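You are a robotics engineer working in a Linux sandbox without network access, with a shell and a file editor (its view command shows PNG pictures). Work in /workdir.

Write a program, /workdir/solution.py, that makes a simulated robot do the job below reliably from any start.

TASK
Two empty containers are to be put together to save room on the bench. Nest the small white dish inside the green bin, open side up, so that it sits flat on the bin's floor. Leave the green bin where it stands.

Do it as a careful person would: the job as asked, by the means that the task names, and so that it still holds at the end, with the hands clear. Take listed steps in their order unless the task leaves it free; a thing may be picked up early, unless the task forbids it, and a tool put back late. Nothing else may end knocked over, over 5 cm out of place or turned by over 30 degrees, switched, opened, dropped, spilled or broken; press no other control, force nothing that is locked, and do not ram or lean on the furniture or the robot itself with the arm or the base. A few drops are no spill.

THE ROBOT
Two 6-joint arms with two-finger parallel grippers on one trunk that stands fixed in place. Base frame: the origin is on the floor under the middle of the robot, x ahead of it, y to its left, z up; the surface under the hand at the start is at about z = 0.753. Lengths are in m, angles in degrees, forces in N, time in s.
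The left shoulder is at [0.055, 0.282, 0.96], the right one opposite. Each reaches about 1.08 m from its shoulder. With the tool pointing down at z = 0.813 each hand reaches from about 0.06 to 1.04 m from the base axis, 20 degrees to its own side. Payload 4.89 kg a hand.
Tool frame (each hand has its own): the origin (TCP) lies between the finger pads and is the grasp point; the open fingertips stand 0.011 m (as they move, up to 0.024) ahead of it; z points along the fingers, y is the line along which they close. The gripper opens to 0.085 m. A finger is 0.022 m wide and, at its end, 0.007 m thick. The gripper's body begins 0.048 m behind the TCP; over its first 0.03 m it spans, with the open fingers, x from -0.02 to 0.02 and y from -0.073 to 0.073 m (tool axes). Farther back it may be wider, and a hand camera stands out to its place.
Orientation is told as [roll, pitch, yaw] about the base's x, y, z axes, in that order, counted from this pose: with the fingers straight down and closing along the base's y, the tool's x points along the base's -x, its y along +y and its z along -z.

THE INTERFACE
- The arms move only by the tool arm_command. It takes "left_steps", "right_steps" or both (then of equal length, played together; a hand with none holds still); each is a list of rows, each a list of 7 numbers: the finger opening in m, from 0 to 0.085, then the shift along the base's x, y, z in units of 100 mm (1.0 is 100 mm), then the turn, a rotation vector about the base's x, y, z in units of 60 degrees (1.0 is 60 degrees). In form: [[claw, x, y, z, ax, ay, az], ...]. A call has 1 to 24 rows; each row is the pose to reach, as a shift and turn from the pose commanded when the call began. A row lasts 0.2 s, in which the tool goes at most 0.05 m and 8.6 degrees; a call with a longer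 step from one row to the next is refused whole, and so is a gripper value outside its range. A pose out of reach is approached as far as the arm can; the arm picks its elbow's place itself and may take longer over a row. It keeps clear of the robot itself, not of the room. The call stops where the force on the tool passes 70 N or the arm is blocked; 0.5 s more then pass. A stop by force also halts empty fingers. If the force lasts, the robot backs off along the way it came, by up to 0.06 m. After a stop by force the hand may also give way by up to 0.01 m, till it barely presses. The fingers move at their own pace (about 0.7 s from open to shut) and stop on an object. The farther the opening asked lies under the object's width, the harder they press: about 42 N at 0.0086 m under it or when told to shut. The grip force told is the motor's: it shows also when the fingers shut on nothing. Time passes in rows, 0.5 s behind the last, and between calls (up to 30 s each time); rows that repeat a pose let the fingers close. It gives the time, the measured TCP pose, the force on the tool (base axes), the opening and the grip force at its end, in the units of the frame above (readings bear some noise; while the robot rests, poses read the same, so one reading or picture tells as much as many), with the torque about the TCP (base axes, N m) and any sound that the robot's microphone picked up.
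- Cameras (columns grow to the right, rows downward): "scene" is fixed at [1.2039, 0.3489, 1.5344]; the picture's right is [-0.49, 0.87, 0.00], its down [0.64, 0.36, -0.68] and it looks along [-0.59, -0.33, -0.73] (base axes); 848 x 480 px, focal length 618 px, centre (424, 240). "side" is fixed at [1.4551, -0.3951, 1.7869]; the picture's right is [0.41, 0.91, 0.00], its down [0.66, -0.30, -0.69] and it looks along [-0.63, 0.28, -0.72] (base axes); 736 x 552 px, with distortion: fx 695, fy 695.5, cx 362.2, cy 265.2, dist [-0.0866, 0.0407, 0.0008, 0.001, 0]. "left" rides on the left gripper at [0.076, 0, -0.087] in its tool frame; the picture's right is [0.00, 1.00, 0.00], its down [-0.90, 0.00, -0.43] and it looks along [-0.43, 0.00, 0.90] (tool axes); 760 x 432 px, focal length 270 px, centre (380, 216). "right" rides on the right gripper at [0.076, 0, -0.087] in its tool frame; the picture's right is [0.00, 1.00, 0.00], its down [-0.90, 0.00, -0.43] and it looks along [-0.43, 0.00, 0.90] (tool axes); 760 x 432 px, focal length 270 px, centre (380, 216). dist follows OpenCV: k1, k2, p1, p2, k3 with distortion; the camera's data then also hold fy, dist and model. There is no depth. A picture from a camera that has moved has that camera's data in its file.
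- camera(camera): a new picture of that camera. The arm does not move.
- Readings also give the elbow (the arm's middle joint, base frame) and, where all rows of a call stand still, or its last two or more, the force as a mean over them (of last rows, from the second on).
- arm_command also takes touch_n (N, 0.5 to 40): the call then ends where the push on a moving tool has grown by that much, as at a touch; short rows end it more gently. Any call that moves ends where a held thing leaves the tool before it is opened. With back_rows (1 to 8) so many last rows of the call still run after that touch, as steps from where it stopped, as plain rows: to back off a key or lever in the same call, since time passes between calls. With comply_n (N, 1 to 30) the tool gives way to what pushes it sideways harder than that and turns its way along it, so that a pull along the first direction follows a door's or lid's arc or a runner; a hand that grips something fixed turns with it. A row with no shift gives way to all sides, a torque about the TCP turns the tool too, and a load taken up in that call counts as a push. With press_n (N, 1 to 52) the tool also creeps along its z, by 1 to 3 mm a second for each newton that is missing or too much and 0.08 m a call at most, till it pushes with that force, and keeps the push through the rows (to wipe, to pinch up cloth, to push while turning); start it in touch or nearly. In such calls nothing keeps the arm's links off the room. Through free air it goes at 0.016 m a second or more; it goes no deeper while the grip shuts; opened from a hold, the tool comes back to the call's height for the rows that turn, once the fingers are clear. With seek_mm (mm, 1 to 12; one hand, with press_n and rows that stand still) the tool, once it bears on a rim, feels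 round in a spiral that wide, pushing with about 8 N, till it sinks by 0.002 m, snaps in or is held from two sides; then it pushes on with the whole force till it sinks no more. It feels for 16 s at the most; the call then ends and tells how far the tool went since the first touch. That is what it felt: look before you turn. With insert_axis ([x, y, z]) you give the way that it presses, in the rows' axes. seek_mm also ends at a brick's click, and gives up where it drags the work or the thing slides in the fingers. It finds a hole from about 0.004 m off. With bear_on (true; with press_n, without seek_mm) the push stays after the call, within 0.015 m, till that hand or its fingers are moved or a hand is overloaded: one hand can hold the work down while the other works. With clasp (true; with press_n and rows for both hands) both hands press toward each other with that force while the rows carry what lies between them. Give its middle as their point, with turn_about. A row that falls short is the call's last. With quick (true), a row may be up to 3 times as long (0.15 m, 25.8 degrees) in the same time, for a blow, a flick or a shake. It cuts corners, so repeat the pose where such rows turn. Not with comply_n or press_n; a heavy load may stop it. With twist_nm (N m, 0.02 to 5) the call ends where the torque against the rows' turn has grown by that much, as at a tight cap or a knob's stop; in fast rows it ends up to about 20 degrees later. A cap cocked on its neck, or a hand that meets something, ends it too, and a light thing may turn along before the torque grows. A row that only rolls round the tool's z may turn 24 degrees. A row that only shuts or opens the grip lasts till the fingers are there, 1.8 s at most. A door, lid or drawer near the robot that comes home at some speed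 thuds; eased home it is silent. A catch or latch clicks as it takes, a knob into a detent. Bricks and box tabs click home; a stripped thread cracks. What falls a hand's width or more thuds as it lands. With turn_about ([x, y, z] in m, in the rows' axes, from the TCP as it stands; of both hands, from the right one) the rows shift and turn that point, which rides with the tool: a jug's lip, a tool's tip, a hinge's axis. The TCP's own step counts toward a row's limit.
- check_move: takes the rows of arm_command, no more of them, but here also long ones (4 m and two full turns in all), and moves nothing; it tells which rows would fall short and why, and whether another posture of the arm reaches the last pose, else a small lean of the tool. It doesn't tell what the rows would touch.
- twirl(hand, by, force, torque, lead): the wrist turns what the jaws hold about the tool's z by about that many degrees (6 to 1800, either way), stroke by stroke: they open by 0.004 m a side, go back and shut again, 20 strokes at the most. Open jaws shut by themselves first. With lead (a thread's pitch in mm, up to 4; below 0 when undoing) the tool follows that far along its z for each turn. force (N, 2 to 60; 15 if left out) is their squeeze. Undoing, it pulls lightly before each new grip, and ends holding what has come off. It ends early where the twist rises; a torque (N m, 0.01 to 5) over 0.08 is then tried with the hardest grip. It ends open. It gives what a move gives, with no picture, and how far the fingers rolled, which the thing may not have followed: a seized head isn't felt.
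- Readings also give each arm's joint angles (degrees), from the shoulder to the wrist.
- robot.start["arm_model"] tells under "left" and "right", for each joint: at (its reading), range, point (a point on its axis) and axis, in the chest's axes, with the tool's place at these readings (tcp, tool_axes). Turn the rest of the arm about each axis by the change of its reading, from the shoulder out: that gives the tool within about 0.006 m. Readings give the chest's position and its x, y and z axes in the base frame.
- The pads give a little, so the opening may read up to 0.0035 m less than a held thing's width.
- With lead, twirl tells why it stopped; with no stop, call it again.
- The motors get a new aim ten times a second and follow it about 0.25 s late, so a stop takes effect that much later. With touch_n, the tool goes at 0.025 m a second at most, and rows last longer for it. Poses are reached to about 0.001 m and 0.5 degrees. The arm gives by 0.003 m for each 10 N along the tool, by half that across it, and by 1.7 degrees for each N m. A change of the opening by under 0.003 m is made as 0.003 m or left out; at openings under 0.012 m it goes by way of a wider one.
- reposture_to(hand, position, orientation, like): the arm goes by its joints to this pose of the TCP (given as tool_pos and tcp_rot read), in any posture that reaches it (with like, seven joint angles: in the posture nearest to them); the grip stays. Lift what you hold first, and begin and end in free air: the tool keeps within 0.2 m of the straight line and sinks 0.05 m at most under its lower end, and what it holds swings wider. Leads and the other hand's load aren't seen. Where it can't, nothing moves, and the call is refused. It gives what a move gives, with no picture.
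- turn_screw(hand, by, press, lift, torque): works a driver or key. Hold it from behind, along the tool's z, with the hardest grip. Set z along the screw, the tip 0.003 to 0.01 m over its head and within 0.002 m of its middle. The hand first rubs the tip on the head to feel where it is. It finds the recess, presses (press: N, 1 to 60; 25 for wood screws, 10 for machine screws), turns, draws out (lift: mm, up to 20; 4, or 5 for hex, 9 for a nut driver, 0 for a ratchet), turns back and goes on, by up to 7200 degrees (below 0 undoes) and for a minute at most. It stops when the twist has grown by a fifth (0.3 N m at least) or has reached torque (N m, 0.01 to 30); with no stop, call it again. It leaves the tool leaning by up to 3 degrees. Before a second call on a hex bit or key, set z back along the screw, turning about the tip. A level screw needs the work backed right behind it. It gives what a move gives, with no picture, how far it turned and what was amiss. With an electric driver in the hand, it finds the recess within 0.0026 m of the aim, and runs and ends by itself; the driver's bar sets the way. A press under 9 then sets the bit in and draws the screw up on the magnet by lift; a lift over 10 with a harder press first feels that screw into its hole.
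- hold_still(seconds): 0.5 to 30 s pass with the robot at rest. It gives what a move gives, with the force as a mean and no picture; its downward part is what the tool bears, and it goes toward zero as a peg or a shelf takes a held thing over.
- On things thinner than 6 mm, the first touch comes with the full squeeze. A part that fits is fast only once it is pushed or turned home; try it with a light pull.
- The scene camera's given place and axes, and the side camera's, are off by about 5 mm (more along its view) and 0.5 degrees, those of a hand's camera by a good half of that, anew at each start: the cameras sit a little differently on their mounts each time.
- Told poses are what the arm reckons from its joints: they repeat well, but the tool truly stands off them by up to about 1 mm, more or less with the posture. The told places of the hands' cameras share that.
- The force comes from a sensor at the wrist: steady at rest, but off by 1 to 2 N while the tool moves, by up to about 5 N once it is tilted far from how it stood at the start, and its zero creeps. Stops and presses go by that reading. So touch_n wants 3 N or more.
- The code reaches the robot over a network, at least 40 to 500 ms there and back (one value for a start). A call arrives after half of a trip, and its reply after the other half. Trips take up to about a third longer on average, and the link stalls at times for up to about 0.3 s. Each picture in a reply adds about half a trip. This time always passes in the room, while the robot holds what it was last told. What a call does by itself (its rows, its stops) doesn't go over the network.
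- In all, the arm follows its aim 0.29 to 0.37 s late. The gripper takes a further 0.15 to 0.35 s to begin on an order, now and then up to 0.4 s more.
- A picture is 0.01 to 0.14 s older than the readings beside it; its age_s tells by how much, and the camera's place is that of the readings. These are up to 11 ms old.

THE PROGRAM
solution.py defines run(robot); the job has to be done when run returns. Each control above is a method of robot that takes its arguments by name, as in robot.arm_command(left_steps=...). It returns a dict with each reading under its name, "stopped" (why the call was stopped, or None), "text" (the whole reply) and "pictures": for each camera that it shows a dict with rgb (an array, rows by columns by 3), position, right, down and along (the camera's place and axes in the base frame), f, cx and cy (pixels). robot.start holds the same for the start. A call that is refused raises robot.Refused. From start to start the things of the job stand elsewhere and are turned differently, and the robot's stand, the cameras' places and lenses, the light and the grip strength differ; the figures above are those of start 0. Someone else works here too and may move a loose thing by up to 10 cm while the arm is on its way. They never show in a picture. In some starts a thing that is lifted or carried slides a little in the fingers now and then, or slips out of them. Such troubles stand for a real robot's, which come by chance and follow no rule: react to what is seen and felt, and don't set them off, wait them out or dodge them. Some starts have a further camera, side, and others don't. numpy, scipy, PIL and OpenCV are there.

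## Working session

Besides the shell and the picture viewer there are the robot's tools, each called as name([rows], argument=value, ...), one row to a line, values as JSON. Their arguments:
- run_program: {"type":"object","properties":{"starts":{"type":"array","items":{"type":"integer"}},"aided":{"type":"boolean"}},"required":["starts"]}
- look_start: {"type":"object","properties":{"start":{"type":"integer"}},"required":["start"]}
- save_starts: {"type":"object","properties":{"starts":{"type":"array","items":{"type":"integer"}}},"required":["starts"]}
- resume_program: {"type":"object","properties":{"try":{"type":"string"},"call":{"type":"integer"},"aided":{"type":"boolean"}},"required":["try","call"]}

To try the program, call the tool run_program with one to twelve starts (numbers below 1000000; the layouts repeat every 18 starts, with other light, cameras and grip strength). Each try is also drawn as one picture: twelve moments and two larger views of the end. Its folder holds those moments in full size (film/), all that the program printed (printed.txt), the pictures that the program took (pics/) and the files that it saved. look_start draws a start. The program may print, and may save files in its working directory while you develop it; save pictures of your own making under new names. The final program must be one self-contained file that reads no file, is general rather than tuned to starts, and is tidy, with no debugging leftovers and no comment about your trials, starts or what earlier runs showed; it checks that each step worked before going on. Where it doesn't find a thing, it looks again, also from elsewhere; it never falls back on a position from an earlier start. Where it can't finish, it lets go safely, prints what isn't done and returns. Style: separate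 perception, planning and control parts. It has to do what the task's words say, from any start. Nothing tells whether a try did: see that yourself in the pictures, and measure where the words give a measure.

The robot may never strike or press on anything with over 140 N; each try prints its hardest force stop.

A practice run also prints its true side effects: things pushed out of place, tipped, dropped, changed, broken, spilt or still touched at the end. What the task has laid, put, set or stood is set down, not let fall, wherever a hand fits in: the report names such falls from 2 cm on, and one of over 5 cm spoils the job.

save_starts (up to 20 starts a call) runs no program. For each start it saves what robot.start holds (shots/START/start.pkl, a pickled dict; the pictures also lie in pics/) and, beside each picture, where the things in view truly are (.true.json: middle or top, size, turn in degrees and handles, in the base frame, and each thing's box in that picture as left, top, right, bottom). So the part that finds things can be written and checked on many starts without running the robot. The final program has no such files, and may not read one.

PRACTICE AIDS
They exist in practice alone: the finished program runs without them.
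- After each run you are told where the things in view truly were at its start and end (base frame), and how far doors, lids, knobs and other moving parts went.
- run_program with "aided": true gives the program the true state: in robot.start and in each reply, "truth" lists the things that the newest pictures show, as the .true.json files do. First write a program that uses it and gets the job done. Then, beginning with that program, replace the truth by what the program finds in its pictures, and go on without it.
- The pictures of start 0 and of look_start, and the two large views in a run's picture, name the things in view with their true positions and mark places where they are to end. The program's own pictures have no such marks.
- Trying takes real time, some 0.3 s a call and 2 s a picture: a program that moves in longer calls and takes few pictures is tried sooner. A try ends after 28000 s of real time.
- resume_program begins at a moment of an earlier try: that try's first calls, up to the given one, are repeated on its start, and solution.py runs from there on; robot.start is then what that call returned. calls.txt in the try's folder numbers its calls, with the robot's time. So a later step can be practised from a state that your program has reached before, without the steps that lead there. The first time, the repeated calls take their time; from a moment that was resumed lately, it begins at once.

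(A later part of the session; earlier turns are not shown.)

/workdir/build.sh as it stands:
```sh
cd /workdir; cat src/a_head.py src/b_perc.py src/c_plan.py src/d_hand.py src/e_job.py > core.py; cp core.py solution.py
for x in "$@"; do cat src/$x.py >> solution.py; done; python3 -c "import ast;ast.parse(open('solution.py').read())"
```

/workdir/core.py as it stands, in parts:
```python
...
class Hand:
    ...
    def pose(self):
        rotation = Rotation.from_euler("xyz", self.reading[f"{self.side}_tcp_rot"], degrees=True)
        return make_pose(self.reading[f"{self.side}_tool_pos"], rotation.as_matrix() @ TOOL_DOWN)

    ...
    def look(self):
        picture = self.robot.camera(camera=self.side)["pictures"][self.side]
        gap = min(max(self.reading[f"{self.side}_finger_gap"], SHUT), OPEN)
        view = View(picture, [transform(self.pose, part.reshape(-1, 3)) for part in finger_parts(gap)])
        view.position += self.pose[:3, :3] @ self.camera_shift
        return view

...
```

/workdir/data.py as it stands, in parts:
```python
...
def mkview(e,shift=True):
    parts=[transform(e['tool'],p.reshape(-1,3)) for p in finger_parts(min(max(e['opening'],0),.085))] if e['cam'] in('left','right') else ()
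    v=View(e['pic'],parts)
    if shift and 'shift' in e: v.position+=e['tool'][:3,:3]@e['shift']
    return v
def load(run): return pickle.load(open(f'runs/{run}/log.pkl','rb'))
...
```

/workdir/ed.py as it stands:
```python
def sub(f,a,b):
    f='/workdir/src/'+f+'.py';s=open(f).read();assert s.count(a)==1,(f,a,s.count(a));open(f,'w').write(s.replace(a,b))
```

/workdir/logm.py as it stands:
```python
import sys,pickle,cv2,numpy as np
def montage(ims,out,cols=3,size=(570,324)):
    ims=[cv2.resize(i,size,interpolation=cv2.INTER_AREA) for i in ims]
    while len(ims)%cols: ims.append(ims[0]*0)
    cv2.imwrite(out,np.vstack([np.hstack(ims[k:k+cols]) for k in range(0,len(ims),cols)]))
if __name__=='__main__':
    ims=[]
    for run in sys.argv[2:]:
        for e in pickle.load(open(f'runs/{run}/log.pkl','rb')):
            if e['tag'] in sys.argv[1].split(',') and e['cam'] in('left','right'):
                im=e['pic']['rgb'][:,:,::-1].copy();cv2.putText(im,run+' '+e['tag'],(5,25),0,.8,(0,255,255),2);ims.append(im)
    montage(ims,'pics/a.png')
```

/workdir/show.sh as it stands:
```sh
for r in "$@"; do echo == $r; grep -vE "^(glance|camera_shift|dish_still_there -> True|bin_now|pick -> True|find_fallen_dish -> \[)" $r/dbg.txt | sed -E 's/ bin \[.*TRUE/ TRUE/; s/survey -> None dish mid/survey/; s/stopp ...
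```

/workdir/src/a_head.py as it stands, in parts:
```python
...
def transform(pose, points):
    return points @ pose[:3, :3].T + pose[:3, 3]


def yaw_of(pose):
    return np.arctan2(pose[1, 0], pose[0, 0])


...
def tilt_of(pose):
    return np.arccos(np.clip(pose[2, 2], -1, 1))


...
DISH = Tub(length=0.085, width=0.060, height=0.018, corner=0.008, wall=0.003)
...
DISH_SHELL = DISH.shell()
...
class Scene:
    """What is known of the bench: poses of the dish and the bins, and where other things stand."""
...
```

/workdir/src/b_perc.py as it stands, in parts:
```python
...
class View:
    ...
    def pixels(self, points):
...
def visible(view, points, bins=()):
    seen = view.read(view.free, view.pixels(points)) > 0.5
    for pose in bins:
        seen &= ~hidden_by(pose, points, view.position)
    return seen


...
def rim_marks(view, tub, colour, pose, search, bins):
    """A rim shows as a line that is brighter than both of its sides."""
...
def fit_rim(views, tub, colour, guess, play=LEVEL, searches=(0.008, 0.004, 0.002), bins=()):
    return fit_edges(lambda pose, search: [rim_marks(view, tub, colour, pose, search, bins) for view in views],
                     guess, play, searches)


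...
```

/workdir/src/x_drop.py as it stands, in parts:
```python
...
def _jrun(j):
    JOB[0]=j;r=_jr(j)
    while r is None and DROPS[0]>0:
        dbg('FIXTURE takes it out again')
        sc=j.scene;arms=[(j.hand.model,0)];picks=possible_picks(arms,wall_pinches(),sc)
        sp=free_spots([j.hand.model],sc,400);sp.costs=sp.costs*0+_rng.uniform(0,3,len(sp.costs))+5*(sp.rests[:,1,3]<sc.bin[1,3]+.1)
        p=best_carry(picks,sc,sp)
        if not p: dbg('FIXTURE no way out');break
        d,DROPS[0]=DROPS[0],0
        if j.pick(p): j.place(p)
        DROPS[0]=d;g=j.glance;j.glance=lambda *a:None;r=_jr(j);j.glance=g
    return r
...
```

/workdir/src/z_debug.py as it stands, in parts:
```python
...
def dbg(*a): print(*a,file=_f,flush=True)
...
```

```bash
cd /workdir && for r in runs/019_*; do echo $r; grep -E "^(survey|make_plan|FIXTURE|deliver -> False|pick -> False|bin_now -> None)" $r/dbg.txt | sed -E 's/ bin \[.*TRUE/ TRUE/; s/survey -> None dish mid/S/; s/\[0\.[0-9]+ -?0\.[0-9]+ 0\.[0-9]+ yaw/[yaw/; s/make_plan -> //; s/ \([0-9.]+s\)//; s/ w 0.003//; s/FIXTURE DROP.*/DROP/' | awk '/^S /{ if ($0 ~ /tilt 0\] TRUE .* tilt 0/) {printf "flat "; next} } {printf "%s | ", $0} END{print ""}' | sed -E 's/Carry\((r|l)[a-z]+ (s|e)[a-z]+ lean ([0-9]+) cost ([0-9.]+) to ([a-zA-Z ]+)\)/\1\2\3:\4>\5/g; s/FIXTURE takes it out again/OUT/g; s/deliver -> False/dF/g' ; done
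```

```text
runs/019_start10
ls36:2.56>bin  | flat ls36:2.61>bin  | flat ls22:1.92>bin  | pick -> False  | flat le20:4.05>bin  | flat le20:4.00>bin  | flat le20:3.97>bin  | DROP | dF  | S [0.8941 0.0271 0.7845] [yaw -179 tilt 66] TRUE [0.894, 0.027, 0.784] yaw -179.0 tilt 65 | le22:1.40>bin  | flat OUT | le22:1.05>bin  | flat le22:1.10>bin  | DROP | dF  | S [0.9025 0.0394 0.7841] [yaw 159 tilt 67] TRUE [0.902, 0.039, 0.784] yaw -22.0 tilt 66 | le36:3.25>bin  | flat OUT | pick -> False  | re17:1.44>bin  | flat OUT | pick -> False  | re17:1.09>bin  | flat OUT | re20:1.03>bin  | flat re20:1.02>bin  | pick -> False  | flat re17:1.36>bin  | DROP | dF  | flat le20:1.25>bin  | flat le17:0.88>bin  | DROP | dF  | S [0.9057 0.0465 0.7835] [yaw -166 tilt 90] TRUE [0.906, 0.047, 0.783] yaw 14.0 tilt 90 | le44:4.18>bin  | flat OUT | pick -> False  | re6:0.35>bin  | flat OUT | pick -> False  | re6:0.05>bin  | flat OUT | re20:0.95>bin  | flat re20:0.97>bin  | DROP | dF  | flat OUT | re6:1.46>bin  | flat re6:1.50>bin  | DROP | dF  | flat re22:1.49>bin  | flat re20:1.36>bin  | DROP | dF  | flat ls22:2.46>bin  | flat ls22:2.14>bin  | flat le22:3.25>bin  | flat 
runs/019_start3
re12:0.42>bin  | flat re12:0.44>bin  | flat re12:0.42>bin  | flat re12:0.42>bin  | DROP | dF  | flat re12:0.36>bin  | flat re12:0.36>bin  | DROP | dF  | flat re12:0.34>bin  | DROP | dF  | S [ 0.9331 -0.0186  0.7796] [yaw -180 tilt 52] TRUE [0.932, -0.019, 0.782] yaw 180.0 tilt 50 | le12:1.24>SPOT  | S [ 0.9313 -0.018   0.7836] [yaw 179 tilt 53] TRUE [0.932, -0.019, 0.782] yaw 180.0 tilt 50 | le12:0.96>SPOT  | flat re12:0.73>bin  | flat re12:0.69>bin  | DROP | dF  | flat OUT | re0:0.02>bin  | flat OUT | pick -> False  | re17:0.70>bin  | flat OUT | rs12:1.59>bin  | flat re28:1.54>bin  | DROP | dF  | S [ 0.8781 -0.0239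  0.7816] [yaw -8 tilt 91] TRUE [0.878, -0.023, 0.783] yaw 172.0 tilt 90 | le44:6.56>bin  | S [ 0.8779 -0.0228  0.7833] [yaw -9 tilt 90] TRUE [0.878, -0.023, 0.783] yaw 172.0 tilt 90 | le60:9.66>bin  | flat OUT | FIXTURE no way out | 
runs/019_start34
rs12:1.82>bin  | flat rs20:2.44>bin  | DROP | dF  | S [0.8778 0.0064 0.7925] [yaw 100 tilt 56] TRUE [0.878, 0.005, 0.793] yaw 100.0 tilt 55 | ls36:3.21>bin  | S [0.8778 0.0073 0.7934] [yaw 100 tilt 56] TRUE [0.878, 0.005, 0.793] yaw 100.0 tilt 55 | ls36:2.92>bin  | flat OUT | rs12:2.01>bin  | flat rs12:1.71>bin  | DROP | dF  | flat rs12:1.71>bin  | DROP | dF  | flat OUT | FIXTURE no way out | 
runs/019_start9
re22:0.85>bin  | flat re17:0.80>bin  | DROP | dF  | flat re12:0.28>bin  | DROP | dF  | flat OUT | re6:0.58>bin  | flat OUT | FIXTURE no way out | 
```

```bash
cd /workdir && grep -B5 -A2 "pick -> False" runs/019_start10/dbg.txt | sed -E 's/ bin \[.*TRUE/ TRUE/' | grep -vE "^(deliver|lower|hold_now|bin_now)" | cut -c1-210 | head -50; echo; tail -22 runs/019_start10/dbg.txt | sed -E 's/ bin \[.*TRUE/ TRUE/' | cut -c1-200
```

```text
   stop left 55.2 [0.9413 0.069  0.8577] aim [0.9413 0.0691 0.8577] gap 0.0 [-0.9, -1.4, 0.3] stopped in row 6 (left hand): the held thing left the tool; the commanded pose is now the measured one
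survey -> None dish mid [0.9506 0.0693 0.762 ] [0.9506 0.0693 0.7530 yaw 89 tilt 0] TRUE [0.951, 0.07, 0.762] yaw -91.0 tilt 0 (8.8s)
make_plan -> Carry(left side w 0.003 lean 22 cost 1.92 to bin)  (1.8s)
dish_still_there -> True [0.9496 0.0689 0.7530 yaw 89 tilt 0] (0.1s)
dish_still_there -> False [0.9496 0.0689 0.7530 yaw 89 tilt 0] (0.1s)
pick -> False  (0.2s)
survey -> None dish mid [1.0017 0.0611 0.762 ] [1.0017 0.0611 0.7530 yaw 88 tilt 0] TRUE [1.002, 0.062, 0.762] yaw -92.0 tilt 0 (8.1s)
make_plan -> Carry(left end w 0.003 lean 20 cost 4.05 to bin)  (1.1s)
--
survey -> None dish mid [ 0.8686 -0.0613  0.766 ] [0.8686 -0.0613 0.7570 yaw 0 tilt 0] TRUE [0.869, -0.061, 0.766] yaw 180.0 tilt 0 (8.3s)
FIXTURE takes it out again
dish_still_there -> True [0.8687 -0.0626 0.7570 yaw 0 tilt 0] (0.1s)
dish_still_there -> True [0.8687 -0.0626 0.7570 yaw 0 tilt 0] (0.1s)
dish_still_there -> False [0.8687 -0.0626 0.7570 yaw 0 tilt 0] (0.1s)
pick -> False  (0.4s)
make_plan -> Carry(right end w 0.003 lean 17 cost 1.44 to bin)  (1.5s)
camera_shift -> [0.0006 0.0035 0.0014]  (2.5s)
survey -> None dish mid [ 0.8698 -0.0617  0.766 ] [0.8698 -0.0617 0.7570 yaw -0 tilt 0] TRUE [0.869, -0.061, 0.766] yaw 180.0 tilt 0 (10.5s)
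FIXTURE takes it out again
dish_still_there -> True [0.8701 -0.0603 0.7570 yaw -1 tilt 0] (0.1s)
dish_still_there -> True [0.8701 -0.0607 0.7570 yaw -0 tilt 0] (0.1s)
dish_still_there -> False [0.8701 -0.0607 0.7570 yaw -0 tilt 0] (0.1s)
pick -> False  (0.4s)
make_plan -> Carry(right end w 0.003 lean 17 cost 1.09 to bin)  (1.4s)
survey -> None dish mid [ 0.8694 -0.0616  0.766 ] [0.8694 -0.0616 0.7570 yaw -0 tilt 0] TRUE [0.869, -0.061, 0.766] yaw 180.0 tilt 0 (8.1s)
--
survey -> None dish mid [0.8501 0.1179 0.762 ] [0.8501 0.1179 0.7530 yaw 89 tilt 0] TRUE [0.849, 0.119, 0.762] yaw 90.0 tilt 0 (8.1s)
make_plan -> Carry(right end w 0.003 lean 20 cost 1.02 to bin)  (1.4s)
dish_still_there -> True [0.8499 0.1177 0.7530 yaw 89 tilt 0] (0.1s)
dish_still_there -> True [0.8504 0.1177 0.7530 yaw 89 tilt 0] (0.1s)
dish_still_there -> False [0.8504 0.1177 0.7530 yaw 89 tilt 0] (0.1s)
pick -> False  (0.4s)
survey -> None dish mid [0.8504 0.1178 0.762 ] [0.8504 0.1178 0.7530 yaw 89 tilt 0] TRUE [0.849, 0.119, 0.762] yaw 90.0 tilt 0 (7.7s)
make_plan -> Carry(right end w 0.003 lean 17 cost 1.36 to bin)  (2.1s)
--
survey -> None dish mid [ 0.9189 -0.0541  0.766 ] [0.9189 -0.0541 0.7570 yaw 1 tilt 0] TRUE [0.919, -0.054, 0.766] yaw -179.0 tilt 0 (7.7s)
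FIXTURE takes it out again
dish_still_there -> True [0.9187 -0.0544 0.7570 yaw 1 tilt 0] (0.1s)
dish_still_there -> True [0.9190 -0.0546 0.7570 yaw 0 tilt 0] (0.1s)
dish_still_there -> False [0.9190 -0.0546 0.7570 yaw 0 tilt 0] (0.1s)
pick -> False  (0.4s)
make_plan -> Carry(right end w 0.003 lean 6 cost 0.35 to bin)  (1.2s)
survey -> None dish mid [ 0.9201 -0.0547  0.766 ] [0.9201 -0.0547 0.7570 yaw 0 tilt 0] TRUE [0.919, -0.054, 0.766] yaw -179.0 tilt 0 (8.0s)
FIXTURE takes it out again
dish_still_there -> True [0.9197 -0.0543 0.7570 yaw -0 tilt 0] (0.1s)
dish_still_there -> True [0.9195 -0.0545 0.7570 yaw 1 tilt 0] (0.1s)
dish_still_there -> False [0.9195 -0.0545 0.7570 yaw 1 tilt 0] (0.1s)
pick -> False  (0.4s)
make_plan -> Carry(right end w 0.003 lean 6 cost 0.05 to bin)  (1.2s)
survey -> None dish mid [ 0.92   -0.0546  0.766 ] [0.9200 -0.0546 0.7570 yaw -0 tilt 0] TRUE [0.919, -0.054, 0.766] yaw -179.0 tilt 0 (7.5s)

survey -> None dish mid [0.8639 0.0625 0.762 ] [0.8639 0.0625 0.7530 yaw 55 tilt 0] TRUE [0.863, 0.064, 0.762] yaw -125.0 tilt 0 (7.6s)
make_plan -> Carry(left side w 0.003 lean 22 cost 2.46 to bin)  (2.3s)
survey -> None dish mid [0.8624 0.0629 0.762 ] [0.8624 0.0629 0.7530 yaw 55 tilt 0] TRUE [0.863, 0.064, 0.762] yaw -125.0 tilt 0 (6.9s)
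make_plan -> Carry(left side w 0.003 lean 22 cost 2.14 to bin)  (2.8s)
dish_still_there -> True [0.8617 0.0628 0.7530 yaw 56 tilt 0] (0.1s)
dish_still_there -> True [0.8618 0.0628 0.7530 yaw 56 tilt 0] (0.1s)
dish_still_there -> True [0.8618 0.0631 0.7530 yaw 55 tilt 0] (0.1s)
pick -> True  (0.4s)
   stop left 1223.7 [0.8421 0.0849 0.8361] aim [0.8419 0.0842 0.8582] gap 0.0 [1.4, -0.1, -1.4] stopped in row 4 (left hand): the held thing left the tool; the commanded pose is now the measured one
survey -> None dish mid [0.8555 0.0689 0.762 ] [0.8555 0.0689 0.7530 yaw 56 tilt 0] TRUE [0.856, 0.07, 0.762] yaw -125.0 tilt 0 (7.4s)
make_plan -> Carry(left end w 0.003 lean 22 cost 3.25 to bin)  (2.6s)
dish_still_there -> True [0.8560 0.0689 0.7530 yaw 56 tilt 0] (0.1s)
dish_still_there -> True [0.8561 0.0690 0.7530 yaw 55 tilt 0] (0.1s)
dish_still_there -> True [0.8557 0.0691 0.7530 yaw 55 tilt 0] (0.1s)
pick -> True  (0.4s)
hold_now -> Grasp(lean 21.6 depth 15.2 at [41.2  6.  29.5])  (0.0s)
hold_now -> Grasp(lean 21.8 depth 14.4 at [41.5  6.9 30.3])  (0.0s)
bin_now -> [0.8993 -0.0509 0.7530 yaw 0 tilt 0]  (0.0s)
   stop left 1274.7 [ 0.9043 -0.0477  0.7888] aim [ 0.9043 -0.0477  0.785 ] gap 0.0026 [1.6, -0.9, 0.0] stopped in row 20 (left hand): the force on the tool changed by as much as was asked; the comman
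lower -> True  (0.0s)
deliver -> True  (0.2s)
survey -> None dish mid [ 0.8632 -0.0611  0.766 ] [0.8632 -0.0611 0.7570 yaw 10 tilt 0] TRUE [0.864, -0.061, 0.766] yaw -170.0 tilt 0 (8.6s)
```

```bash
cd /workdir && cat > t14.py <<'EOF'
from data import *
import sys
ims=[]
for r in sys.argv[1:]:
  L=load(r);res=[l.split()[2] for l in open(f'runs/{r}/dbg.txt') if l.startswith('dish_still_there')];k=0
  for e in L:
    if e['kind']=='scene': sc=e
    elif e['tag']=='dish_still_there':
        if res[k]=='False':
            v=mkview(e);S=Scene(*sc['scene']);f=fit_rim([v],DISH,'white',S.dish,bins=S.bins)
            print(r,round(f.seen,2),round(f.found,2),np.round((f.pose[:3,3]-S.dish[:3,3])*1000,1),round(np.degrees(yaw_of(np.linalg.inv(S.dish)@f.pose))),np.round(e['tool'][:3,3],3))
            m=rim_marks(v,DISH,'white',S.dish,.003,S.bins)
            im=e['pic']['rgb'].copy();im[v.free<.5]//=2;im[v.free<.5,2]+=60
            for p,s,h in zip(v.pixels(transform(S.dish,m.points)),m.seen,m.hit):
                if s: cv2.circle(im,tuple(int(x) for x in p),1,(0,255,255) if h else (255,0,0),-1)
            ims.append(im[40:340,180:580,::-1].copy())
        k+=1
montage(ims[:9],'pics/a.png',3,(480,360))
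EOF
python t14.py 019_start10 019_start3
```

```text
019_start10 0.76 0.29 [-6.5 -1.8 -0. ] -1 [0.922 0.076 0.812]
019_start10 0.0 0.0 [0. 0. 0.] 0 [ 0.91  -0.058  0.788]
019_start10 0.2 0.89 [-0.3  1.6  0.3] -1 [ 0.911 -0.065  0.788]
019_start10 0.0 0.0 [0. 0. 0.] 0 [0.844 0.076 0.784]
019_start10 0.2 0.94 [ 0.  -0.5  0.1] 0 [ 0.878 -0.049  0.788]
019_start10 0.0 0.0 [0. 0. 0.] 0 [ 0.878 -0.061  0.788]
019_start3 0.0 0.0 [0. 0. 0.] 0 [ 0.929 -0.106  0.788]
```

View /workdir/pics/a.png

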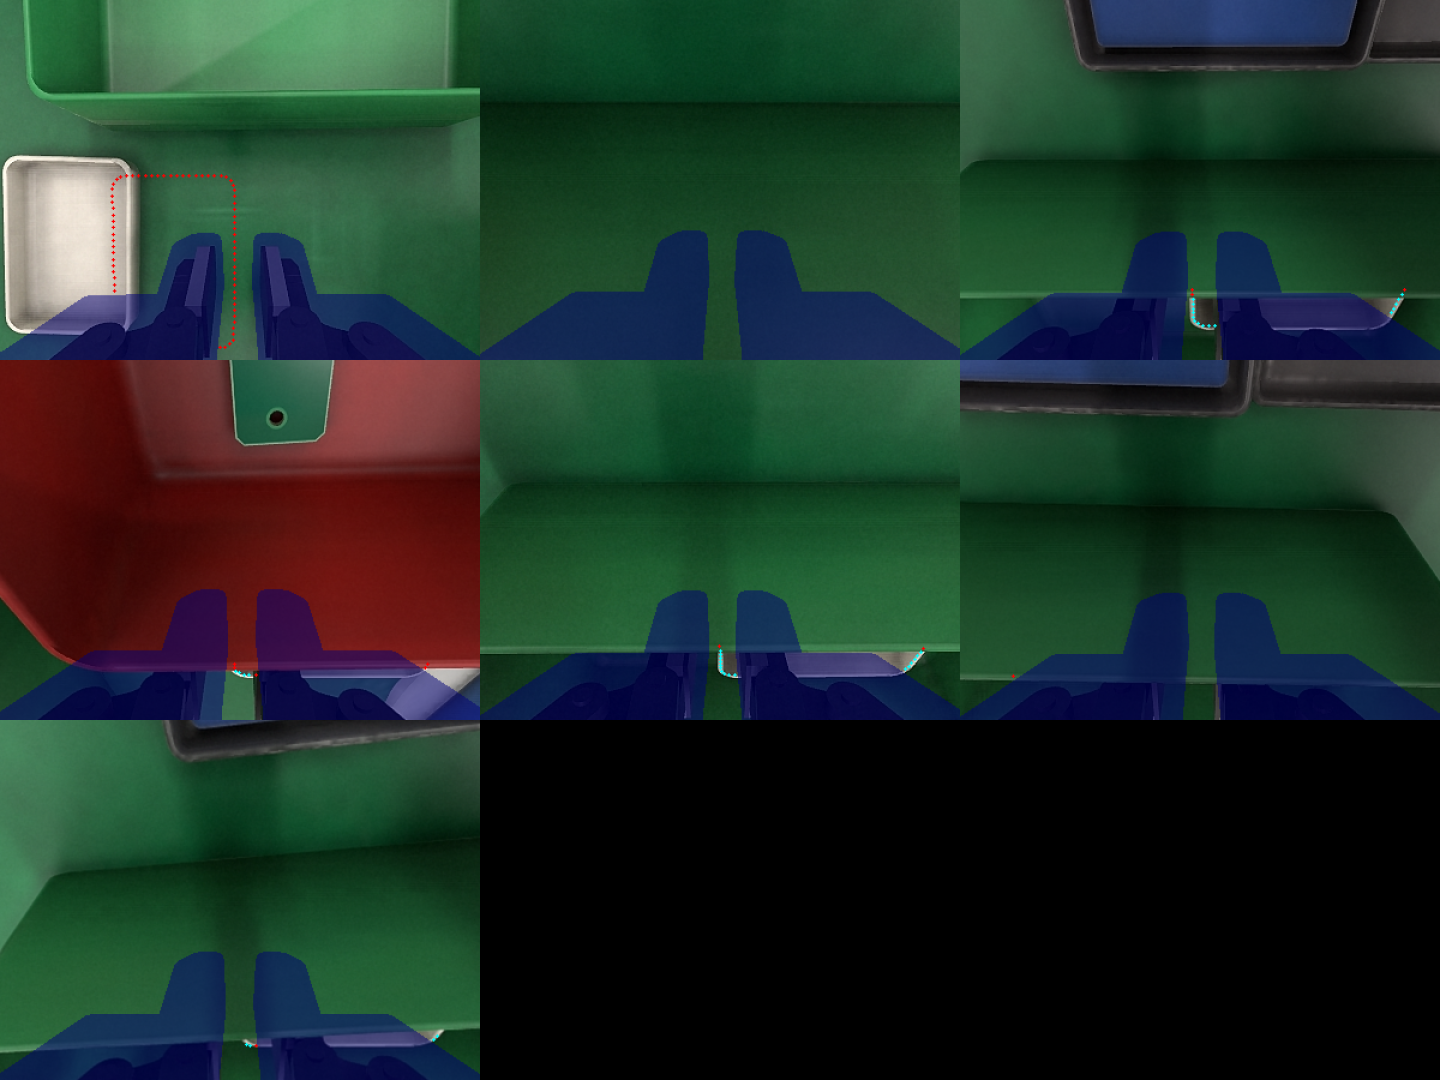

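```bash
cd /workdir && python - <<'EOF'
from ed import sub
sub('e_job','''        """Look at the dish from close by. Takes up a small change of its place; False after a large one."""
        scene, view = self.scene, self.hand.look()
''','''        """Look at the dish from close by, unless a bin hides it. Takes up a small change of its place; False after a large one."""
        scene, view = self.scene, self.hand.look()
        if visible(view, transform(scene.dish, DISH_SHELL), scene.bins).mean() < 0.3:
            return True
''')
EOF
sh build.sh z_debug && python - <<'EOF'
import sys;sys.path.insert(0,'/workdir')
from data import *
import os
out=[]
for r in sorted(os.listdir('runs')):
  if r[:3] not in('018','019'): continue
  L=load(r);res=[l.split()[2] for l in open(f'runs/{r}/dbg.txt') if l.startswith('dish_still_there')];k=0
  for e in L:
    if e['kind']=='scene': sc=e
    elif e['tag']=='dish_still_there':
        v=mkview(e);S=Scene(*sc['scene']);f=fit_rim([v],DISH,'white',S.dish,bins=S.bins)
        out.append((visible(v,transform(S.dish,DISH_SHELL),S.bins).mean(),f.seen,f.found,res[k]=='True',np.degrees(tilt_of(S.dish)),1000*np.linalg.norm((f.pose-S.dish)[:2,3])));k+=1
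out=np.array(out);np.set_printoptions(suppress=True);print(len(out));print(out[np.argsort(out[:,0])[:20]].round(2))
EOF
```

```text
173
[[0.   0.   0.   0.   0.   0.  ]
 [0.01 0.   0.   0.   0.   0.  ]
 [0.03 0.   0.   0.   0.   0.  ]
 [0.04 0.   0.   0.   0.   0.  ]
 [0.09 0.2  0.94 0.   0.   0.5 ]
 [0.12 0.2  0.89 0.   0.   1.61]
 [0.12 0.18 1.   1.   0.   1.47]
 [0.16 0.34 0.81 1.   0.   1.05]
 [0.25 0.27 0.88 1.   0.   1.41]
 [0.26 0.27 0.84 1.   0.   0.24]
 [0.35 0.35 0.69 1.   0.   1.06]
 [0.4  0.37 0.97 1.   0.   1.38]
 [0.42 0.61 0.73 1.   0.   2.17]
 [0.42 0.41 0.97 1.   0.   1.64]
 [0.42 0.48 0.93 1.   0.   0.7 ]
 [0.42 0.5  0.96 1.   0.   0.95]
 [0.46 0.52 0.98 1.   0.   0.46]
 [0.49 0.55 0.96 1.   0.   0.31]
 [0.5  0.57 0.98 1.   0.   0.61]
 [0.51 0.54 1.   1.   0.   0.88]]
```

run_program(starts=[36,37,38,39,40,41,42,43,44])

```text
start 36: the program ran to its end; ended at 81 s after 28 calls; force stops 0; side effects: none; picture: runs/020_start36/film.png
truly, at the start (base frame, m): screw dish middle [0.918, 0.07, 0.762], turned -141.0 degrees; green tested bin top [0.828, -0.106, 0.755], turned -81.0 degrees; tester lid middle [0.589, 0.238, 0.834], turned to -0.0 degrees (shut 0.0, open 100.0); tester mains plug middle [0.655, -0.288, 0.819], turned -180.0 degrees; supply mains plug middle [0.555, -0.288, 0.819], turned -180.0 degrees; test button middle [0.598, 0.355, 0.807], slid to -0.0 (shut 0.0, open 0.004); circuit board tester middle [0.588, 0.28, 0.796], turned 90.0 degrees; tester power switch middle [0.598, 0.393, 0.808], turned to -12.0 degrees (shut -12.0, open 12.0); supply mains cord middle [0.512, 0.241, 0.761]; red reject bin middle [0.65, 0.055, 0.783], turned 91.0 degrees; circuit board middle [0.801, 0.346, 0.771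], turned 96.0 degrees; circuit board middle [0.651, 0.056, 0.762], turned -177.0 degrees; silicone key strip middle [0.857, 0.211, 0.768], turned 179.0 degrees; silicone key strip middle [0.863, 0.233, 0.768], turned 178.0 degrees; silicone key strip middle [0.861, 0.189, 0.768], turned 177.0 degrees; ink pad middle [0.815, -0.242, 0.761], turned 90.0 degrees
truly, at the end (base frame, m): screw dish middle [0.848, -0.103, 0.766], turned -171.0 degrees; green tested bin top [0.828, -0.106, 0.755], turned -81.0 degrees; green tested bin middle [0.828, -0.106, 0.783], turned -81.0 degrees; red reject bin middle [0.65, 0.055, 0.783], turned 91.0 degrees; circuit board middle [0.651, 0.056, 0.762], turned -177.0 degrees; ink pad middle [0.815, -0.242, 0.761], turned 90.0 degrees; tester mains cord middle [0.575, -0.077, 0.766]; supply mains plug middle [0.555, -0.288, 0.819], turned -180.0 degrees; tester mains plug middle [0.655, -0.288, 0.819], turned -180.0 degrees; inspection stamp middle [0.95, -0.235, 0.792], turned -180.0 degrees; silicone key strip middle [0.857, 0.167, 0.768], turned 177.0 degrees; silicone key strip middle [0.861, 0.189, 0.768], turned 177.0 degrees; key strip tray middle [0.86, 0.2, 0.771], turned 88.0 degrees; silicone key strip middle [0.857, 0.211, 0.768], turned 179.0 degrees; silicone key strip middle [0.863, 0.233, 0.768], turned 178.0 degrees; tester lid middle [0.589, 0.238, 0.834], turned to -0.0 degrees (shut 0.0, open 100.0)
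truly, parts that move: tester lid turns from 0 (shut) to 100 (open) degrees: -0 at the start, -0 to -0 on the way, -0 at the end; test button slides from 0 (shut) to 4 (open) mm: -0 at the start, -0 to -0 on the way, -0 at the end; tester power switch turns from -12 (shut) to 12 (open) degrees: -12 at the start, -12 to -12 on the way, -12 at the end
Done: the white dish lies flat in the green bin, open side up.

start 37: the program ran to its end; ended at 77 s after 27 calls; force stops 0; side effects: none; picture: runs/020_start37/film.png
truly, at the start (base frame, m): screw dish middle [0.923, -0.014, 0.762], turned -28.0 degrees; green tested bin top [0.893, -0.154, 0.755], turned -89.0 degrees; tester lid middle [0.639, 0.188, 0.834], turned to -0.0 degrees (shut 0.0, open 100.0); supply mains plug middle [0.605, -0.338, 0.819], turned -180.0 degrees; circuit board tester middle [0.638, 0.23, 0.796], turned 90.0 degrees; test button middle [0.648, 0.305, 0.807], slid to -0.0 (shut 0.0, open 0.004); tester power switch middle [0.648, 0.343, 0.808], turned to -12.0 degrees (shut -12.0, open 12.0); tester mains plug middle [0.705, -0.338, 0.819], turned -180.0 degrees; supply mains cord middle [0.562, 0.191, 0.761]; red reject bin middle [0.7, 0.005, 0.783], turned 91.0 degrees; circuit board middle [0.701, 0.006, 0.762], turned -177.0 degrees; circuit board middle [0.851, 0.296, 0.771], turned 96.0 degrees; silicone key strip middle [0.907, 0.161, 0.768], turned 179.0 degrees; silicone key strip middle [0.913, 0.183, 0.768], turned 178.0 degrees; silicone key strip middle [0.911, 0.139, 0.768], turned 177.0 degrees; silicone key strip middle [0.907, 0.117, 0.768], turned 177.0 degrees
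truly, at the end (base frame, m): screw dish middle [0.919, -0.155, 0.766], turned 1.0 degrees; green tested bin top [0.893, -0.154, 0.755], turned -89.0 degrees; green tested bin middle [0.893, -0.154, 0.783], turned -89.0 degrees; tester power switch middle [0.648, 0.343, 0.808], turned to -12.0 degrees (shut -12.0, open 12.0); test button middle [0.648, 0.305, 0.807], slid to -0.0 (shut 0.0, open 0.004); tester lid middle [0.639, 0.188, 0.834], turned to -0.0 degrees (shut 0.0, open 100.0); ink pad middle [0.865, -0.292, 0.761], turned 90.0 degrees; inspection stamp middle [1.0, -0.285, 0.792], turned -180.0 degrees; circuit board tester middle [0.638, 0.23, 0.796], turned 90.0 degrees; tester mains plug middle [0.705, -0.338, 0.819], turned -180.0 degrees; supply mains cord middle [0.562, 0.191, 0.761]; red reject bin middle [0.7, 0.005, 0.783], turned 91.0 degrees; circuit board middle [0.701, 0.006, 0.762], turned -177.0 degrees; tester mains cord middle [0.625, -0.127, 0.766]; circuit board middle [0.851, 0.296, 0.771], turned 96.0 degrees; broad dust brush middle [0.789, 0.49, 0.768], turned -88.0 degrees
truly, parts that move: tester lid turns from 0 (shut) to 100 (open) degrees: -0 at the start, -0 to -0 on the way, -0 at the end; test button slides from 0 (shut) to 4 (open) mm: -0 at the start, -0 to -0 on the way, -0 at the end; tester power switch turns from -12 (shut) to 12 (open) degrees: -12 at the start, -12 to -12 on the way, -12 at the end
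Done: the white dish lies flat in the green bin, open side up.

start 38: the program ran to its end; ended at 81 s after 27 calls; force stops 0; side effects: none; picture: runs/020_start38/film.png
truly, at the start (base frame, m): screw dish middle [0.917, -0.018, 0.762], turned 155.0 degrees; green tested bin top [0.85, -0.15, 0.755], turned 90.0 degrees; tester lid middle [0.589, 0.188, 0.834], turned to -0.0 degrees (shut 0.0, open 100.0); circuit board tester middle [0.588, 0.23, 0.796], turned 90.0 degrees; test button middle [0.598, 0.305, 0.807], slid to -0.0 (shut 0.0, open 0.004); supply mains cord middle [0.512, 0.191, 0.761]; supply mains plug middle [0.555, -0.338, 0.819], turned 180.0 degrees; tester power switch middle [0.599, 0.343, 0.808], turned to -12.0 degrees (shut -12.0, open 12.0); red reject bin middle [0.65, 0.005, 0.783], turned 91.0 degrees; tester mains plug middle [0.655, -0.338, 0.819], turned 180.0 degrees; circuit board middle [0.651, 0.005, 0.762], turned -177.0 degrees; tester mains cord middle [0.575, -0.127, 0.766]; circuit board middle [0.801, 0.296, 0.771], turned 96.0 degrees; silicone key strip middle [0.857, 0.161, 0.768], turned 179.0 degrees; silicone key strip middle [0.857, 0.117, 0.768], turned 177.0 degrees; silicone key strip middle [0.861, 0.139, 0.768], turned 177.0 degrees
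truly, at the end (base frame, m): screw dish middle [0.875, -0.15, 0.766], turned -180.0 degrees; green tested bin top [0.85, -0.15, 0.755], turned 90.0 degrees; green tested bin middle [0.85, -0.15, 0.783], turned 90.0 degrees; inspection stamp middle [0.95, -0.285, 0.792], turned -180.0 degrees; ink pad middle [0.815, -0.292, 0.761], turned 90.0 degrees; tester lid middle [0.589, 0.188, 0.834], turned to -0.0 degrees (shut 0.0, open 100.0); test button middle [0.598, 0.305, 0.807], slid to -0.0 (shut 0.0, open 0.004); tester power switch middle [0.599, 0.343, 0.808], turned to -12.0 degrees (shut -12.0, open 12.0); circuit board tester middle [0.588, 0.23, 0.796], turned 90.0 degrees; tester mains plug middle [0.655, -0.338, 0.819], turned 180.0 degrees; supply mains cord middle [0.512, 0.191, 0.761]; red reject bin middle [0.65, 0.005, 0.783], turned 91.0 degrees; silicone key strip middle [0.857, 0.117, 0.768], turned 177.0 degrees; circuit board middle [0.651, 0.005, 0.762], turned -177.0 degrees; silicone key strip middle [0.861, 0.139, 0.768], turned 177.0 degrees; tester mains cord middle [0.575, -0.127, 0.766]
truly, parts that move: tester lid turns from 0 (shut) to 100 (open) degrees: -0 at the start, -0 to -0 on the way, -0 at the end; test button slides from 0 (shut) to 4 (open) mm: -0 at the start, -0 to -0 on the way, -0 at the end; tester power switch turns from -12 (shut) to 12 (open) degrees: -12 at the start, -12 to -12 on the way, -12 at the end
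Done: the white dish lies flat in the green bin, open side up.

start 39: the program ran to its end; ended at 77 s after 28 calls; force stops 0; side effects: none; picture: runs/020_start39/film.png
truly, at the start (base frame, m): screw dish middle [0.898, 0.023, 0.762], turned 112.0 degrees; green tested bin top [0.9, -0.1, 0.755], turned 90.0 degrees; supply mains plug middle [0.605, -0.288, 0.819], turned 180.0 degrees; tester lid middle [0.639, 0.238, 0.834], turned to -0.0 degrees (shut 0.0, open 100.0); tester mains plug middle [0.705, -0.288, 0.819], turned 180.0 degrees; supply mains cord middle [0.562, 0.241, 0.761]; circuit board tester middle [0.638, 0.28, 0.796], turned 90.0 degrees; test button middle [0.648, 0.355, 0.807], slid to -0.0 (shut 0.0, open 0.004); tester power switch middle [0.649, 0.393, 0.808], turned to -12.0 degrees (shut -12.0, open 12.0); tester mains cord middle [0.625, -0.077, 0.766]; red reject bin middle [0.7, 0.055, 0.783], turned 91.0 degrees; circuit board middle [0.701, 0.055, 0.762], turned -177.0 degrees; ink pad middle [0.865, -0.242, 0.761], turned 90.0 degrees; green tested bin middle [0.9, -0.1, 0.783], turned 90.0 degrees
truly, at the end (base frame, m): screw dish middle [0.921, -0.1, 0.766], turned -180.0 degrees; green tested bin top [0.9, -0.1, 0.755], turned 90.0 degrees; green tested bin middle [0.9, -0.1, 0.783], turned 90.0 degrees; ink pad middle [0.865, -0.242, 0.761], turned 90.0 degrees; inspection stamp middle [1.0, -0.235, 0.792], turned -180.0 degrees; tester lid middle [0.639, 0.238, 0.834], turned to -0.0 degrees (shut 0.0, open 100.0); tester mains plug middle [0.705, -0.288, 0.819], turned 180.0 degrees; test button middle [0.648, 0.355, 0.807], slid to -0.0 (shut 0.0, open 0.004); tester power switch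 middle [0.649, 0.393, 0.808], turned to -12.0 degrees (shut -12.0, open 12.0); circuit board tester middle [0.638, 0.28, 0.796], turned 90.0 degrees; supply mains cord middle [0.562, 0.241, 0.761]; red reject bin middle [0.7, 0.055, 0.783], turned 91.0 degrees; circuit board middle [0.701, 0.055, 0.762], turned -177.0 degrees; tester mains cord middle [0.625, -0.077, 0.766]; silicone key strip middle [0.907, 0.167, 0.768], turned 177.0 degrees; supply mains plug middle [0.605, -0.288, 0.819], turned 180.0 degrees
truly, parts that move: tester lid turns from 0 (shut) to 100 (open) degrees: -0 at the start, -0 to -0 on the way, -0 at the end; test button slides from 0 (shut) to 4 (open) mm: -0 at the start, -0 to -0 on the way, -0 at the end; tester power switch turns from -12 (shut) to 12 (open) degrees: -12 at the start, -12 to -12 on the way, -12 at the end
Done: the white dish lies flat in the green bin, open side up.

start 40: the program ran to its end; ended at 87 s after 28 calls; force stops 0; side effects: none; picture: runs/020_start40/film.png
truly, at the start (base frame, m): screw dish middle [0.914, -0.03, 0.762], turned 44.0 degrees; green tested bin top [0.749, -0.092, 0.755], turned 76.0 degrees; tester lid middle [0.539, 0.238, 0.834], turned to -0.0 degrees (shut 0.0, open 100.0); test button middle [0.548, 0.355, 0.807], slid to -0.0 (shut 0.0, open 0.004); circuit board tester middle [0.538, 0.28, 0.796], turned 90.0 degrees; tester mains plug middle [0.605, -0.288, 0.819], turned 180.0 degrees; tester power switch middle [0.549, 0.393, 0.808], turned to -12.0 degrees (shut -12.0, open 12.0); supply mains plug middle [0.505, -0.288, 0.819], turned 180.0 degrees; circuit board middle [0.751, 0.346, 0.771], turned 96.0 degrees; silicone key strip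 middle [0.807, 0.211, 0.768], turned 179.0 degrees; silicone key strip middle [0.813, 0.233, 0.768], turned 178.0 degrees; supply mains cord middle [0.462, 0.241, 0.761]; silicone key strip middle [0.811, 0.189, 0.768], turned 177.0 degrees; red reject bin middle [0.6, 0.055, 0.783], turned 91.0 degrees; key strip tray middle [0.81, 0.2, 0.771], turned 88.0 degrees; silicone key strip middle [0.807, 0.167, 0.768], turned 177.0 degrees
truly, at the end (base frame, m): screw dish middle [0.724, -0.092, 0.766], turned -13.0 degrees; green tested bin top [0.749, -0.092, 0.755], turned 76.0 degrees; green tested bin middle [0.749, -0.092, 0.783], turned 76.0 degrees; ink pad middle [0.765, -0.242, 0.761], turned 90.0 degrees; tester mains plug middle [0.605, -0.288, 0.819], turned 180.0 degrees; red reject bin middle [0.6, 0.055, 0.783], turned 91.0 degrees; inspection stamp middle [0.9, -0.235, 0.792], turned -180.0 degrees; circuit board middle [0.601, 0.055, 0.762], turned -177.0 degrees; tester mains cord middle [0.525, -0.077, 0.766]; silicone key strip middle [0.807, 0.167, 0.768], turned 177.0 degrees; supply mains plug middle [0.505, -0.288, 0.819], turned 180.0 degrees; silicone key strip middle [0.811, 0.189, 0.768], turned 177.0 degrees; key strip tray middle [0.81, 0.2, 0.771], turned 88.0 degrees; silicone key strip middle [0.807, 0.211, 0.768], turned 179.0 degrees; silicone key strip middle [0.813, 0.233, 0.768], turned 178.0 degrees; tester lid middle [0.539, 0.238, 0.834], turned to -0.0 degrees (shut 0.0, open 100.0)
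truly, parts that move: tester lid turns from 0 (shut) to 100 (open) degrees: -0 at the start, -0 to -0 on the way, -0 at the end; test button slides from 0 (shut) to 4 (open) mm: -0 at the start, -0 to -0 on the way, -0 at the end; tester power switch turns from -12 (shut) to 12 (open) degrees: -12 at the start, -12 to -12 on the way, -12 at the end
Done: the white dish lies flat in the green bin, open side up.

start 41: the program ran to its end; ended at 76 s after 28 calls; force stops 0; side effects: none; picture: runs/020_start41/film.png
truly, at the start (base frame, m): screw dish middle [0.757, 0.086, 0.762], turned -64.0 degrees; green tested bin top [0.8, -0.05, 0.755], turned 90.0 degrees; tester mains plug middle [0.605, -0.238, 0.819], turned 180.0 degrees; tester lid middle [0.539, 0.288, 0.834], turned to -0.0 degrees (shut 0.0, open 100.0); supply mains plug middle [0.505, -0.238, 0.819], turned 180.0 degrees; test button middle [0.548, 0.405, 0.807], slid to -0.0 (shut 0.0, open 0.004); tester power switch middle [0.549, 0.443, 0.808], turned to -12.0 degrees (shut -12.0, open 12.0); circuit board tester middle [0.538, 0.33, 0.796], turned 90.0 degrees; supply mains cord middle [0.462, 0.291, 0.761]; ink pad middle [0.765, -0.192, 0.761], turned 90.0 degrees; circuit board middle [0.751, 0.396, 0.771], turned 96.0 degrees; tester mains cord middle [0.525, -0.027, 0.766]; red reject bin middle [0.6, 0.105, 0.783], turned 91.0 degrees; silicone key strip middle [0.807, 0.261, 0.768], turned 179.0 degrees; silicone key strip middle [0.813, 0.283, 0.768], turned 178.0 degrees; circuit board middle [0.804, 0.401, 0.772], turned -86.0 degrees
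truly, at the end (base frame, m): screw dish middle [0.82, -0.05, 0.766], turned 0.0 degrees; green tested bin top [0.8, -0.05, 0.755], turned 90.0 degrees; green tested bin middle [0.8, -0.05, 0.783], turned 90.0 degrees; inspection stamp middle [0.9, -0.185, 0.792], turned -180.0 degrees; ink pad middle [0.765, -0.192, 0.761], turned 90.0 degrees; tester mains plug middle [0.605, -0.238, 0.819], turned 180.0 degrees; supply mains plug middle [0.505, -0.238, 0.819], turned 180.0 degrees; red reject bin middle [0.6, 0.105, 0.783], turned 91.0 degrees; circuit board middle [0.601, 0.105, 0.762], turned -177.0 degrees; silicone key strip middle [0.807, 0.217, 0.768], turned 177.0 degrees; tester mains cord middle [0.525, -0.027, 0.766]; silicone key strip middle [0.811, 0.239, 0.768], turned 177.0 degrees; key strip tray middle [0.81, 0.25, 0.771], turned 88.0 degrees; silicone key strip middle [0.807, 0.261, 0.768], turned 179.0 degrees; silicone key strip middle [0.813, 0.283, 0.768], turned 178.0 degrees; lot card middle [0.934, 0.25, 0.761], turned 90.0 degrees
truly, parts that move: tester lid turns from 0 (shut) to 100 (open) degrees: -0 at the start, -0 to -0 on the way, -0 at the end; test button slides from 0 (shut) to 4 (open) mm: -0 at the start, -0 to -0 on the way, -0 at the end; tester power switch turns from -12 (shut) to 12 (open) degrees: -12 at the start, -12 to -12 on the way, -12 at the end
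Done: the white dish lies flat in the green bin, open side up.

start 42: the program ran to its end; ended at 123 s after 48 calls; force stops 0; side effects: none; picture: runs/020_start42/film.png
truly, at the start (base frame, m): screw dish middle [0.888, -0.02, 0.762], turned 108.0 degrees; green tested bin top [0.829, -0.148, 0.755], turned 85.0 degrees; supply mains plug middle [0.505, -0.338, 0.819], turned 180.0 degrees; tester mains plug middle [0.605, -0.338, 0.819], turned 180.0 degrees; tester lid middle [0.539, 0.188, 0.834], turned to -0.0 degrees (shut 0.0, open 100.0); test button middle [0.548, 0.305, 0.807], slid to -0.0 (shut 0.0, open 0.004); circuit board tester middle [0.538, 0.23, 0.796], turned 90.0 degrees; tester power switch middle [0.549, 0.343, 0.808], turned to -12.0 degrees (shut -12.0, open 12.0); circuit board middle [0.751, 0.296, 0.771], turned 96.0 degrees; supply mains cord middle [0.462, 0.191, 0.761]; silicone key strip middle [0.807, 0.161, 0.768], turned 179.0 degrees; silicone key strip middle [0.813, 0.183, 0.768], turned 178.0 degrees; red reject bin middle [0.6, 0.005, 0.783], turned 91.0 degrees; silicone key strip middle [0.811, 0.139, 0.768], turned 177.0 degrees; key strip tray middle [0.81, 0.15, 0.771], turned 88.0 degrees; silicone key strip middle [0.807, 0.117, 0.768], turned 177.0 degrees
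truly, at the end (base frame, m): screw dish middle [0.85, -0.148, 0.766], turned 175.0 degrees; green tested bin top [0.829, -0.148, 0.755], turned 85.0 degrees; green tested bin middle [0.829, -0.148, 0.783], turned 85.0 degrees; tester power switch middle [0.549, 0.343, 0.808], turned to -12.0 degrees (shut -12.0, open 12.0); inspection stamp middle [0.9, -0.285, 0.792], turned -180.0 degrees; test button middle [0.548, 0.305, 0.807], slid to -0.0 (shut 0.0, open 0.004); ink pad middle [0.765, -0.292, 0.761], turned 90.0 degrees; tester lid middle [0.539, 0.188, 0.834], turned to -0.0 degrees (shut 0.0, open 100.0); circuit board tester middle [0.538, 0.23, 0.796], turned 90.0 degrees; circuit board middle [0.751, 0.296, 0.771], turned 96.0 degrees; broad dust brush middle [0.689, 0.49, 0.768], turned -88.0 degrees; circuit board middle [0.772, 0.376, 0.777], turned 38.0 degrees; silicone key strip middle [0.807, 0.117, 0.768], turned 177.0 degrees; tester mains plug middle [0.605, -0.338, 0.819], turned 180.0 degrees; circuit board middle [0.799, 0.375, 0.776], turned 65.0 degrees; red reject bin middle [0.6, 0.005, 0.783], turned 91.0 degrees
truly, parts that move: tester lid turns from 0 (shut) to 100 (open) degrees: -0 at the start, -0 to -0 on the way, -0 at the end; test button slides from 0 (shut) to 4 (open) mm: -0 at the start, -0 to -0 on the way, -0 at the end; tester power switch turns from -12 (shut) to 12 (open) degrees: -12 at the start, -12 to -12 on the way, -12 at the end
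Done: the white dish lies flat in the green bin, open side up.

start 43: the program ran to its end; ended at 82 s after 28 calls; force stops 0; side effects: none; picture: runs/020_start43/film.png
truly, at the start (base frame, m): screw dish middle [0.87, 0.072, 0.762], turned 49.0 degrees; green tested bin top [0.8, -0.05, 0.755], turned 90.0 degrees; tester lid middle [0.539, 0.288, 0.834], turned to -0.0 degrees (shut 0.0, open 100.0); supply mains plug middle [0.505, -0.238, 0.819], turned 180.0 degrees; tester mains plug middle [0.605, -0.238, 0.819], turned 180.0 degrees; circuit board tester middle [0.538, 0.33, 0.796], turned 90.0 degrees; test button middle [0.548, 0.405, 0.807], slid to -0.0 (shut 0.0, open 0.004); supply mains cord middle [0.462, 0.291, 0.761]; tester power switch middle [0.549, 0.443, 0.808], turned to -12.0 degrees (shut -12.0, open 12.0); red reject bin middle [0.6, 0.105, 0.783], turned 91.0 degrees; circuit board middle [0.601, 0.105, 0.762], turned -177.0 degrees; tester mains cord middle [0.525, -0.027, 0.766]; circuit board middle [0.751, 0.396, 0.771], turned 96.0 degrees; silicone key strip middle [0.807, 0.261, 0.768], turned 179.0 degrees; silicone key strip middle [0.807, 0.217, 0.768], turned 177.0 degrees; silicone key strip middle [0.811, 0.239, 0.768], turned 177.0 degrees
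truly, at the end (base frame, m): screw dish middle [0.775, -0.052, 0.766], turned 0.0 degrees; green tested bin top [0.8, -0.05, 0.755], turned 90.0 degrees; green tested bin middle [0.8, -0.05, 0.783], turned 90.0 degrees; ink pad middle [0.765, -0.192, 0.761], turned 90.0 degrees; inspection stamp middle [0.9, -0.185, 0.792], turned -180.0 degrees; supply mains plug middle [0.505, -0.238, 0.819], turned 180.0 degrees; tester mains plug middle [0.605, -0.238, 0.819], turned 180.0 degrees; red reject bin middle [0.6, 0.105, 0.783], turned 91.0 degrees; circuit board middle [0.601, 0.105, 0.762], turned -177.0 degrees; tester mains cord middle [0.525, -0.027, 0.766]; silicone key strip middle [0.807, 0.217, 0.768], turned 177.0 degrees; silicone key strip middle [0.811, 0.239, 0.768], turned 177.0 degrees; key strip tray middle [0.81, 0.25, 0.771], turned 88.0 degrees; silicone key strip middle [0.807, 0.261, 0.768], turned 179.0 degrees; silicone key strip middle [0.813, 0.283, 0.768], turned 178.0 degrees; lot card middle [0.934, 0.25, 0.761], turned 90.0 degrees
truly, parts that move: tester lid turns from 0 (shut) to 100 (open) degrees: -0 at the start, -0 to -0 on the way, -0 at the end; test button slides from 0 (shut) to 4 (open) mm: -0 at the start, -0 to -0 on the way, -0 at the end; tester power switch turns from -12 (shut) to 12 (open) degrees: -12 at the start, -12 to -12 on the way, -12 at the end
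Done: the white dish lies flat in the green bin, open side up.

start 44: the program ran to its end; ended at 115 s after 40 calls; force stops 0; side effects: none; picture: runs/020_start44/film.png
truly, at the start (base frame, m): screw dish middle [0.915, 0.054, 0.762], turned 144.0 degrees; green tested bin top [0.912, -0.089, 0.755], turned 88.0 degrees; supply mains plug middle [0.555, -0.288, 0.819], turned 180.0 degrees; tester mains plug middle [0.655, -0.288, 0.819], turned 180.0 degrees; tester lid middle [0.589, 0.238, 0.834], turned to -0.0 degrees (shut 0.0, open 100.0); circuit board tester middle [0.588, 0.28, 0.796], turned 90.0 degrees; test button middle [0.598, 0.355, 0.807], slid to -0.0 (shut 0.0, open 0.004); supply mains cord middle [0.512, 0.241, 0.761]; tester power switch middle [0.599, 0.393, 0.808], turned to -12.0 degrees (shut -12.0, open 12.0); tester mains cord middle [0.575, -0.077, 0.766]; red reject bin middle [0.65, 0.055, 0.783], turned 91.0 degrees; circuit board middle [0.651, 0.055, 0.762], turned -177.0 degrees; ink pad middle [0.815, -0.242, 0.761], turned 90.0 degrees; circuit board middle [0.801, 0.346, 0.771], turned 96.0 degrees; silicone key strip middle [0.857, 0.211, 0.768], turned 179.0 degrees; silicone key strip middle [0.857, 0.167, 0.768], turned 177.0 degrees
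truly, at the end (base frame, m): screw dish middle [0.932, -0.09, 0.766], turned 178.0 degrees; green tested bin top [0.912, -0.089, 0.755], turned 88.0 degrees; green tested bin middle [0.912, -0.089, 0.783], turned 88.0 degrees; inspection stamp middle [0.95, -0.235, 0.792], turned -180.0 degrees; test button middle [0.598, 0.355, 0.807], slid to -0.0 (shut 0.0, open 0.004); tester lid middle [0.589, 0.238, 0.834], turned to -0.0 degrees (shut 0.0, open 100.0); tester power switch middle [0.599, 0.393, 0.808], turned to -12.0 degrees (shut -12.0, open 12.0); ink pad middle [0.815, -0.242, 0.761], turned 90.0 degrees; circuit board tester middle [0.588, 0.28, 0.796], turned 90.0 degrees; tester mains plug middle [0.655, -0.288, 0.819], turned 180.0 degrees; supply mains cord middle [0.512, 0.241, 0.761]; red reject bin middle [0.65, 0.055, 0.783], turned 91.0 degrees; silicone key strip middle [0.857, 0.167, 0.768], turned 177.0 degrees; circuit board middle [0.651, 0.055, 0.762], turned -177.0 degrees; silicone key strip middle [0.861, 0.189, 0.768], turned 177.0 degrees; tester mains cord middle [0.575, -0.077, 0.766]
truly, parts that move: tester lid turns from 0 (shut) to 100 (open) degrees: -0 at the start, -0 to -0 on the way, -0 at the end; test button slides from 0 (shut) to 4 (open) mm: -0 at the start, -0 to -0 on the way, -0 at the end; tester power switch turns from -12 (shut) to 12 (open) degrees: -12 at the start, -12 to -12 on the way, -12 at the end
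Done: the white dish lies flat in the green bin, open side up.
```

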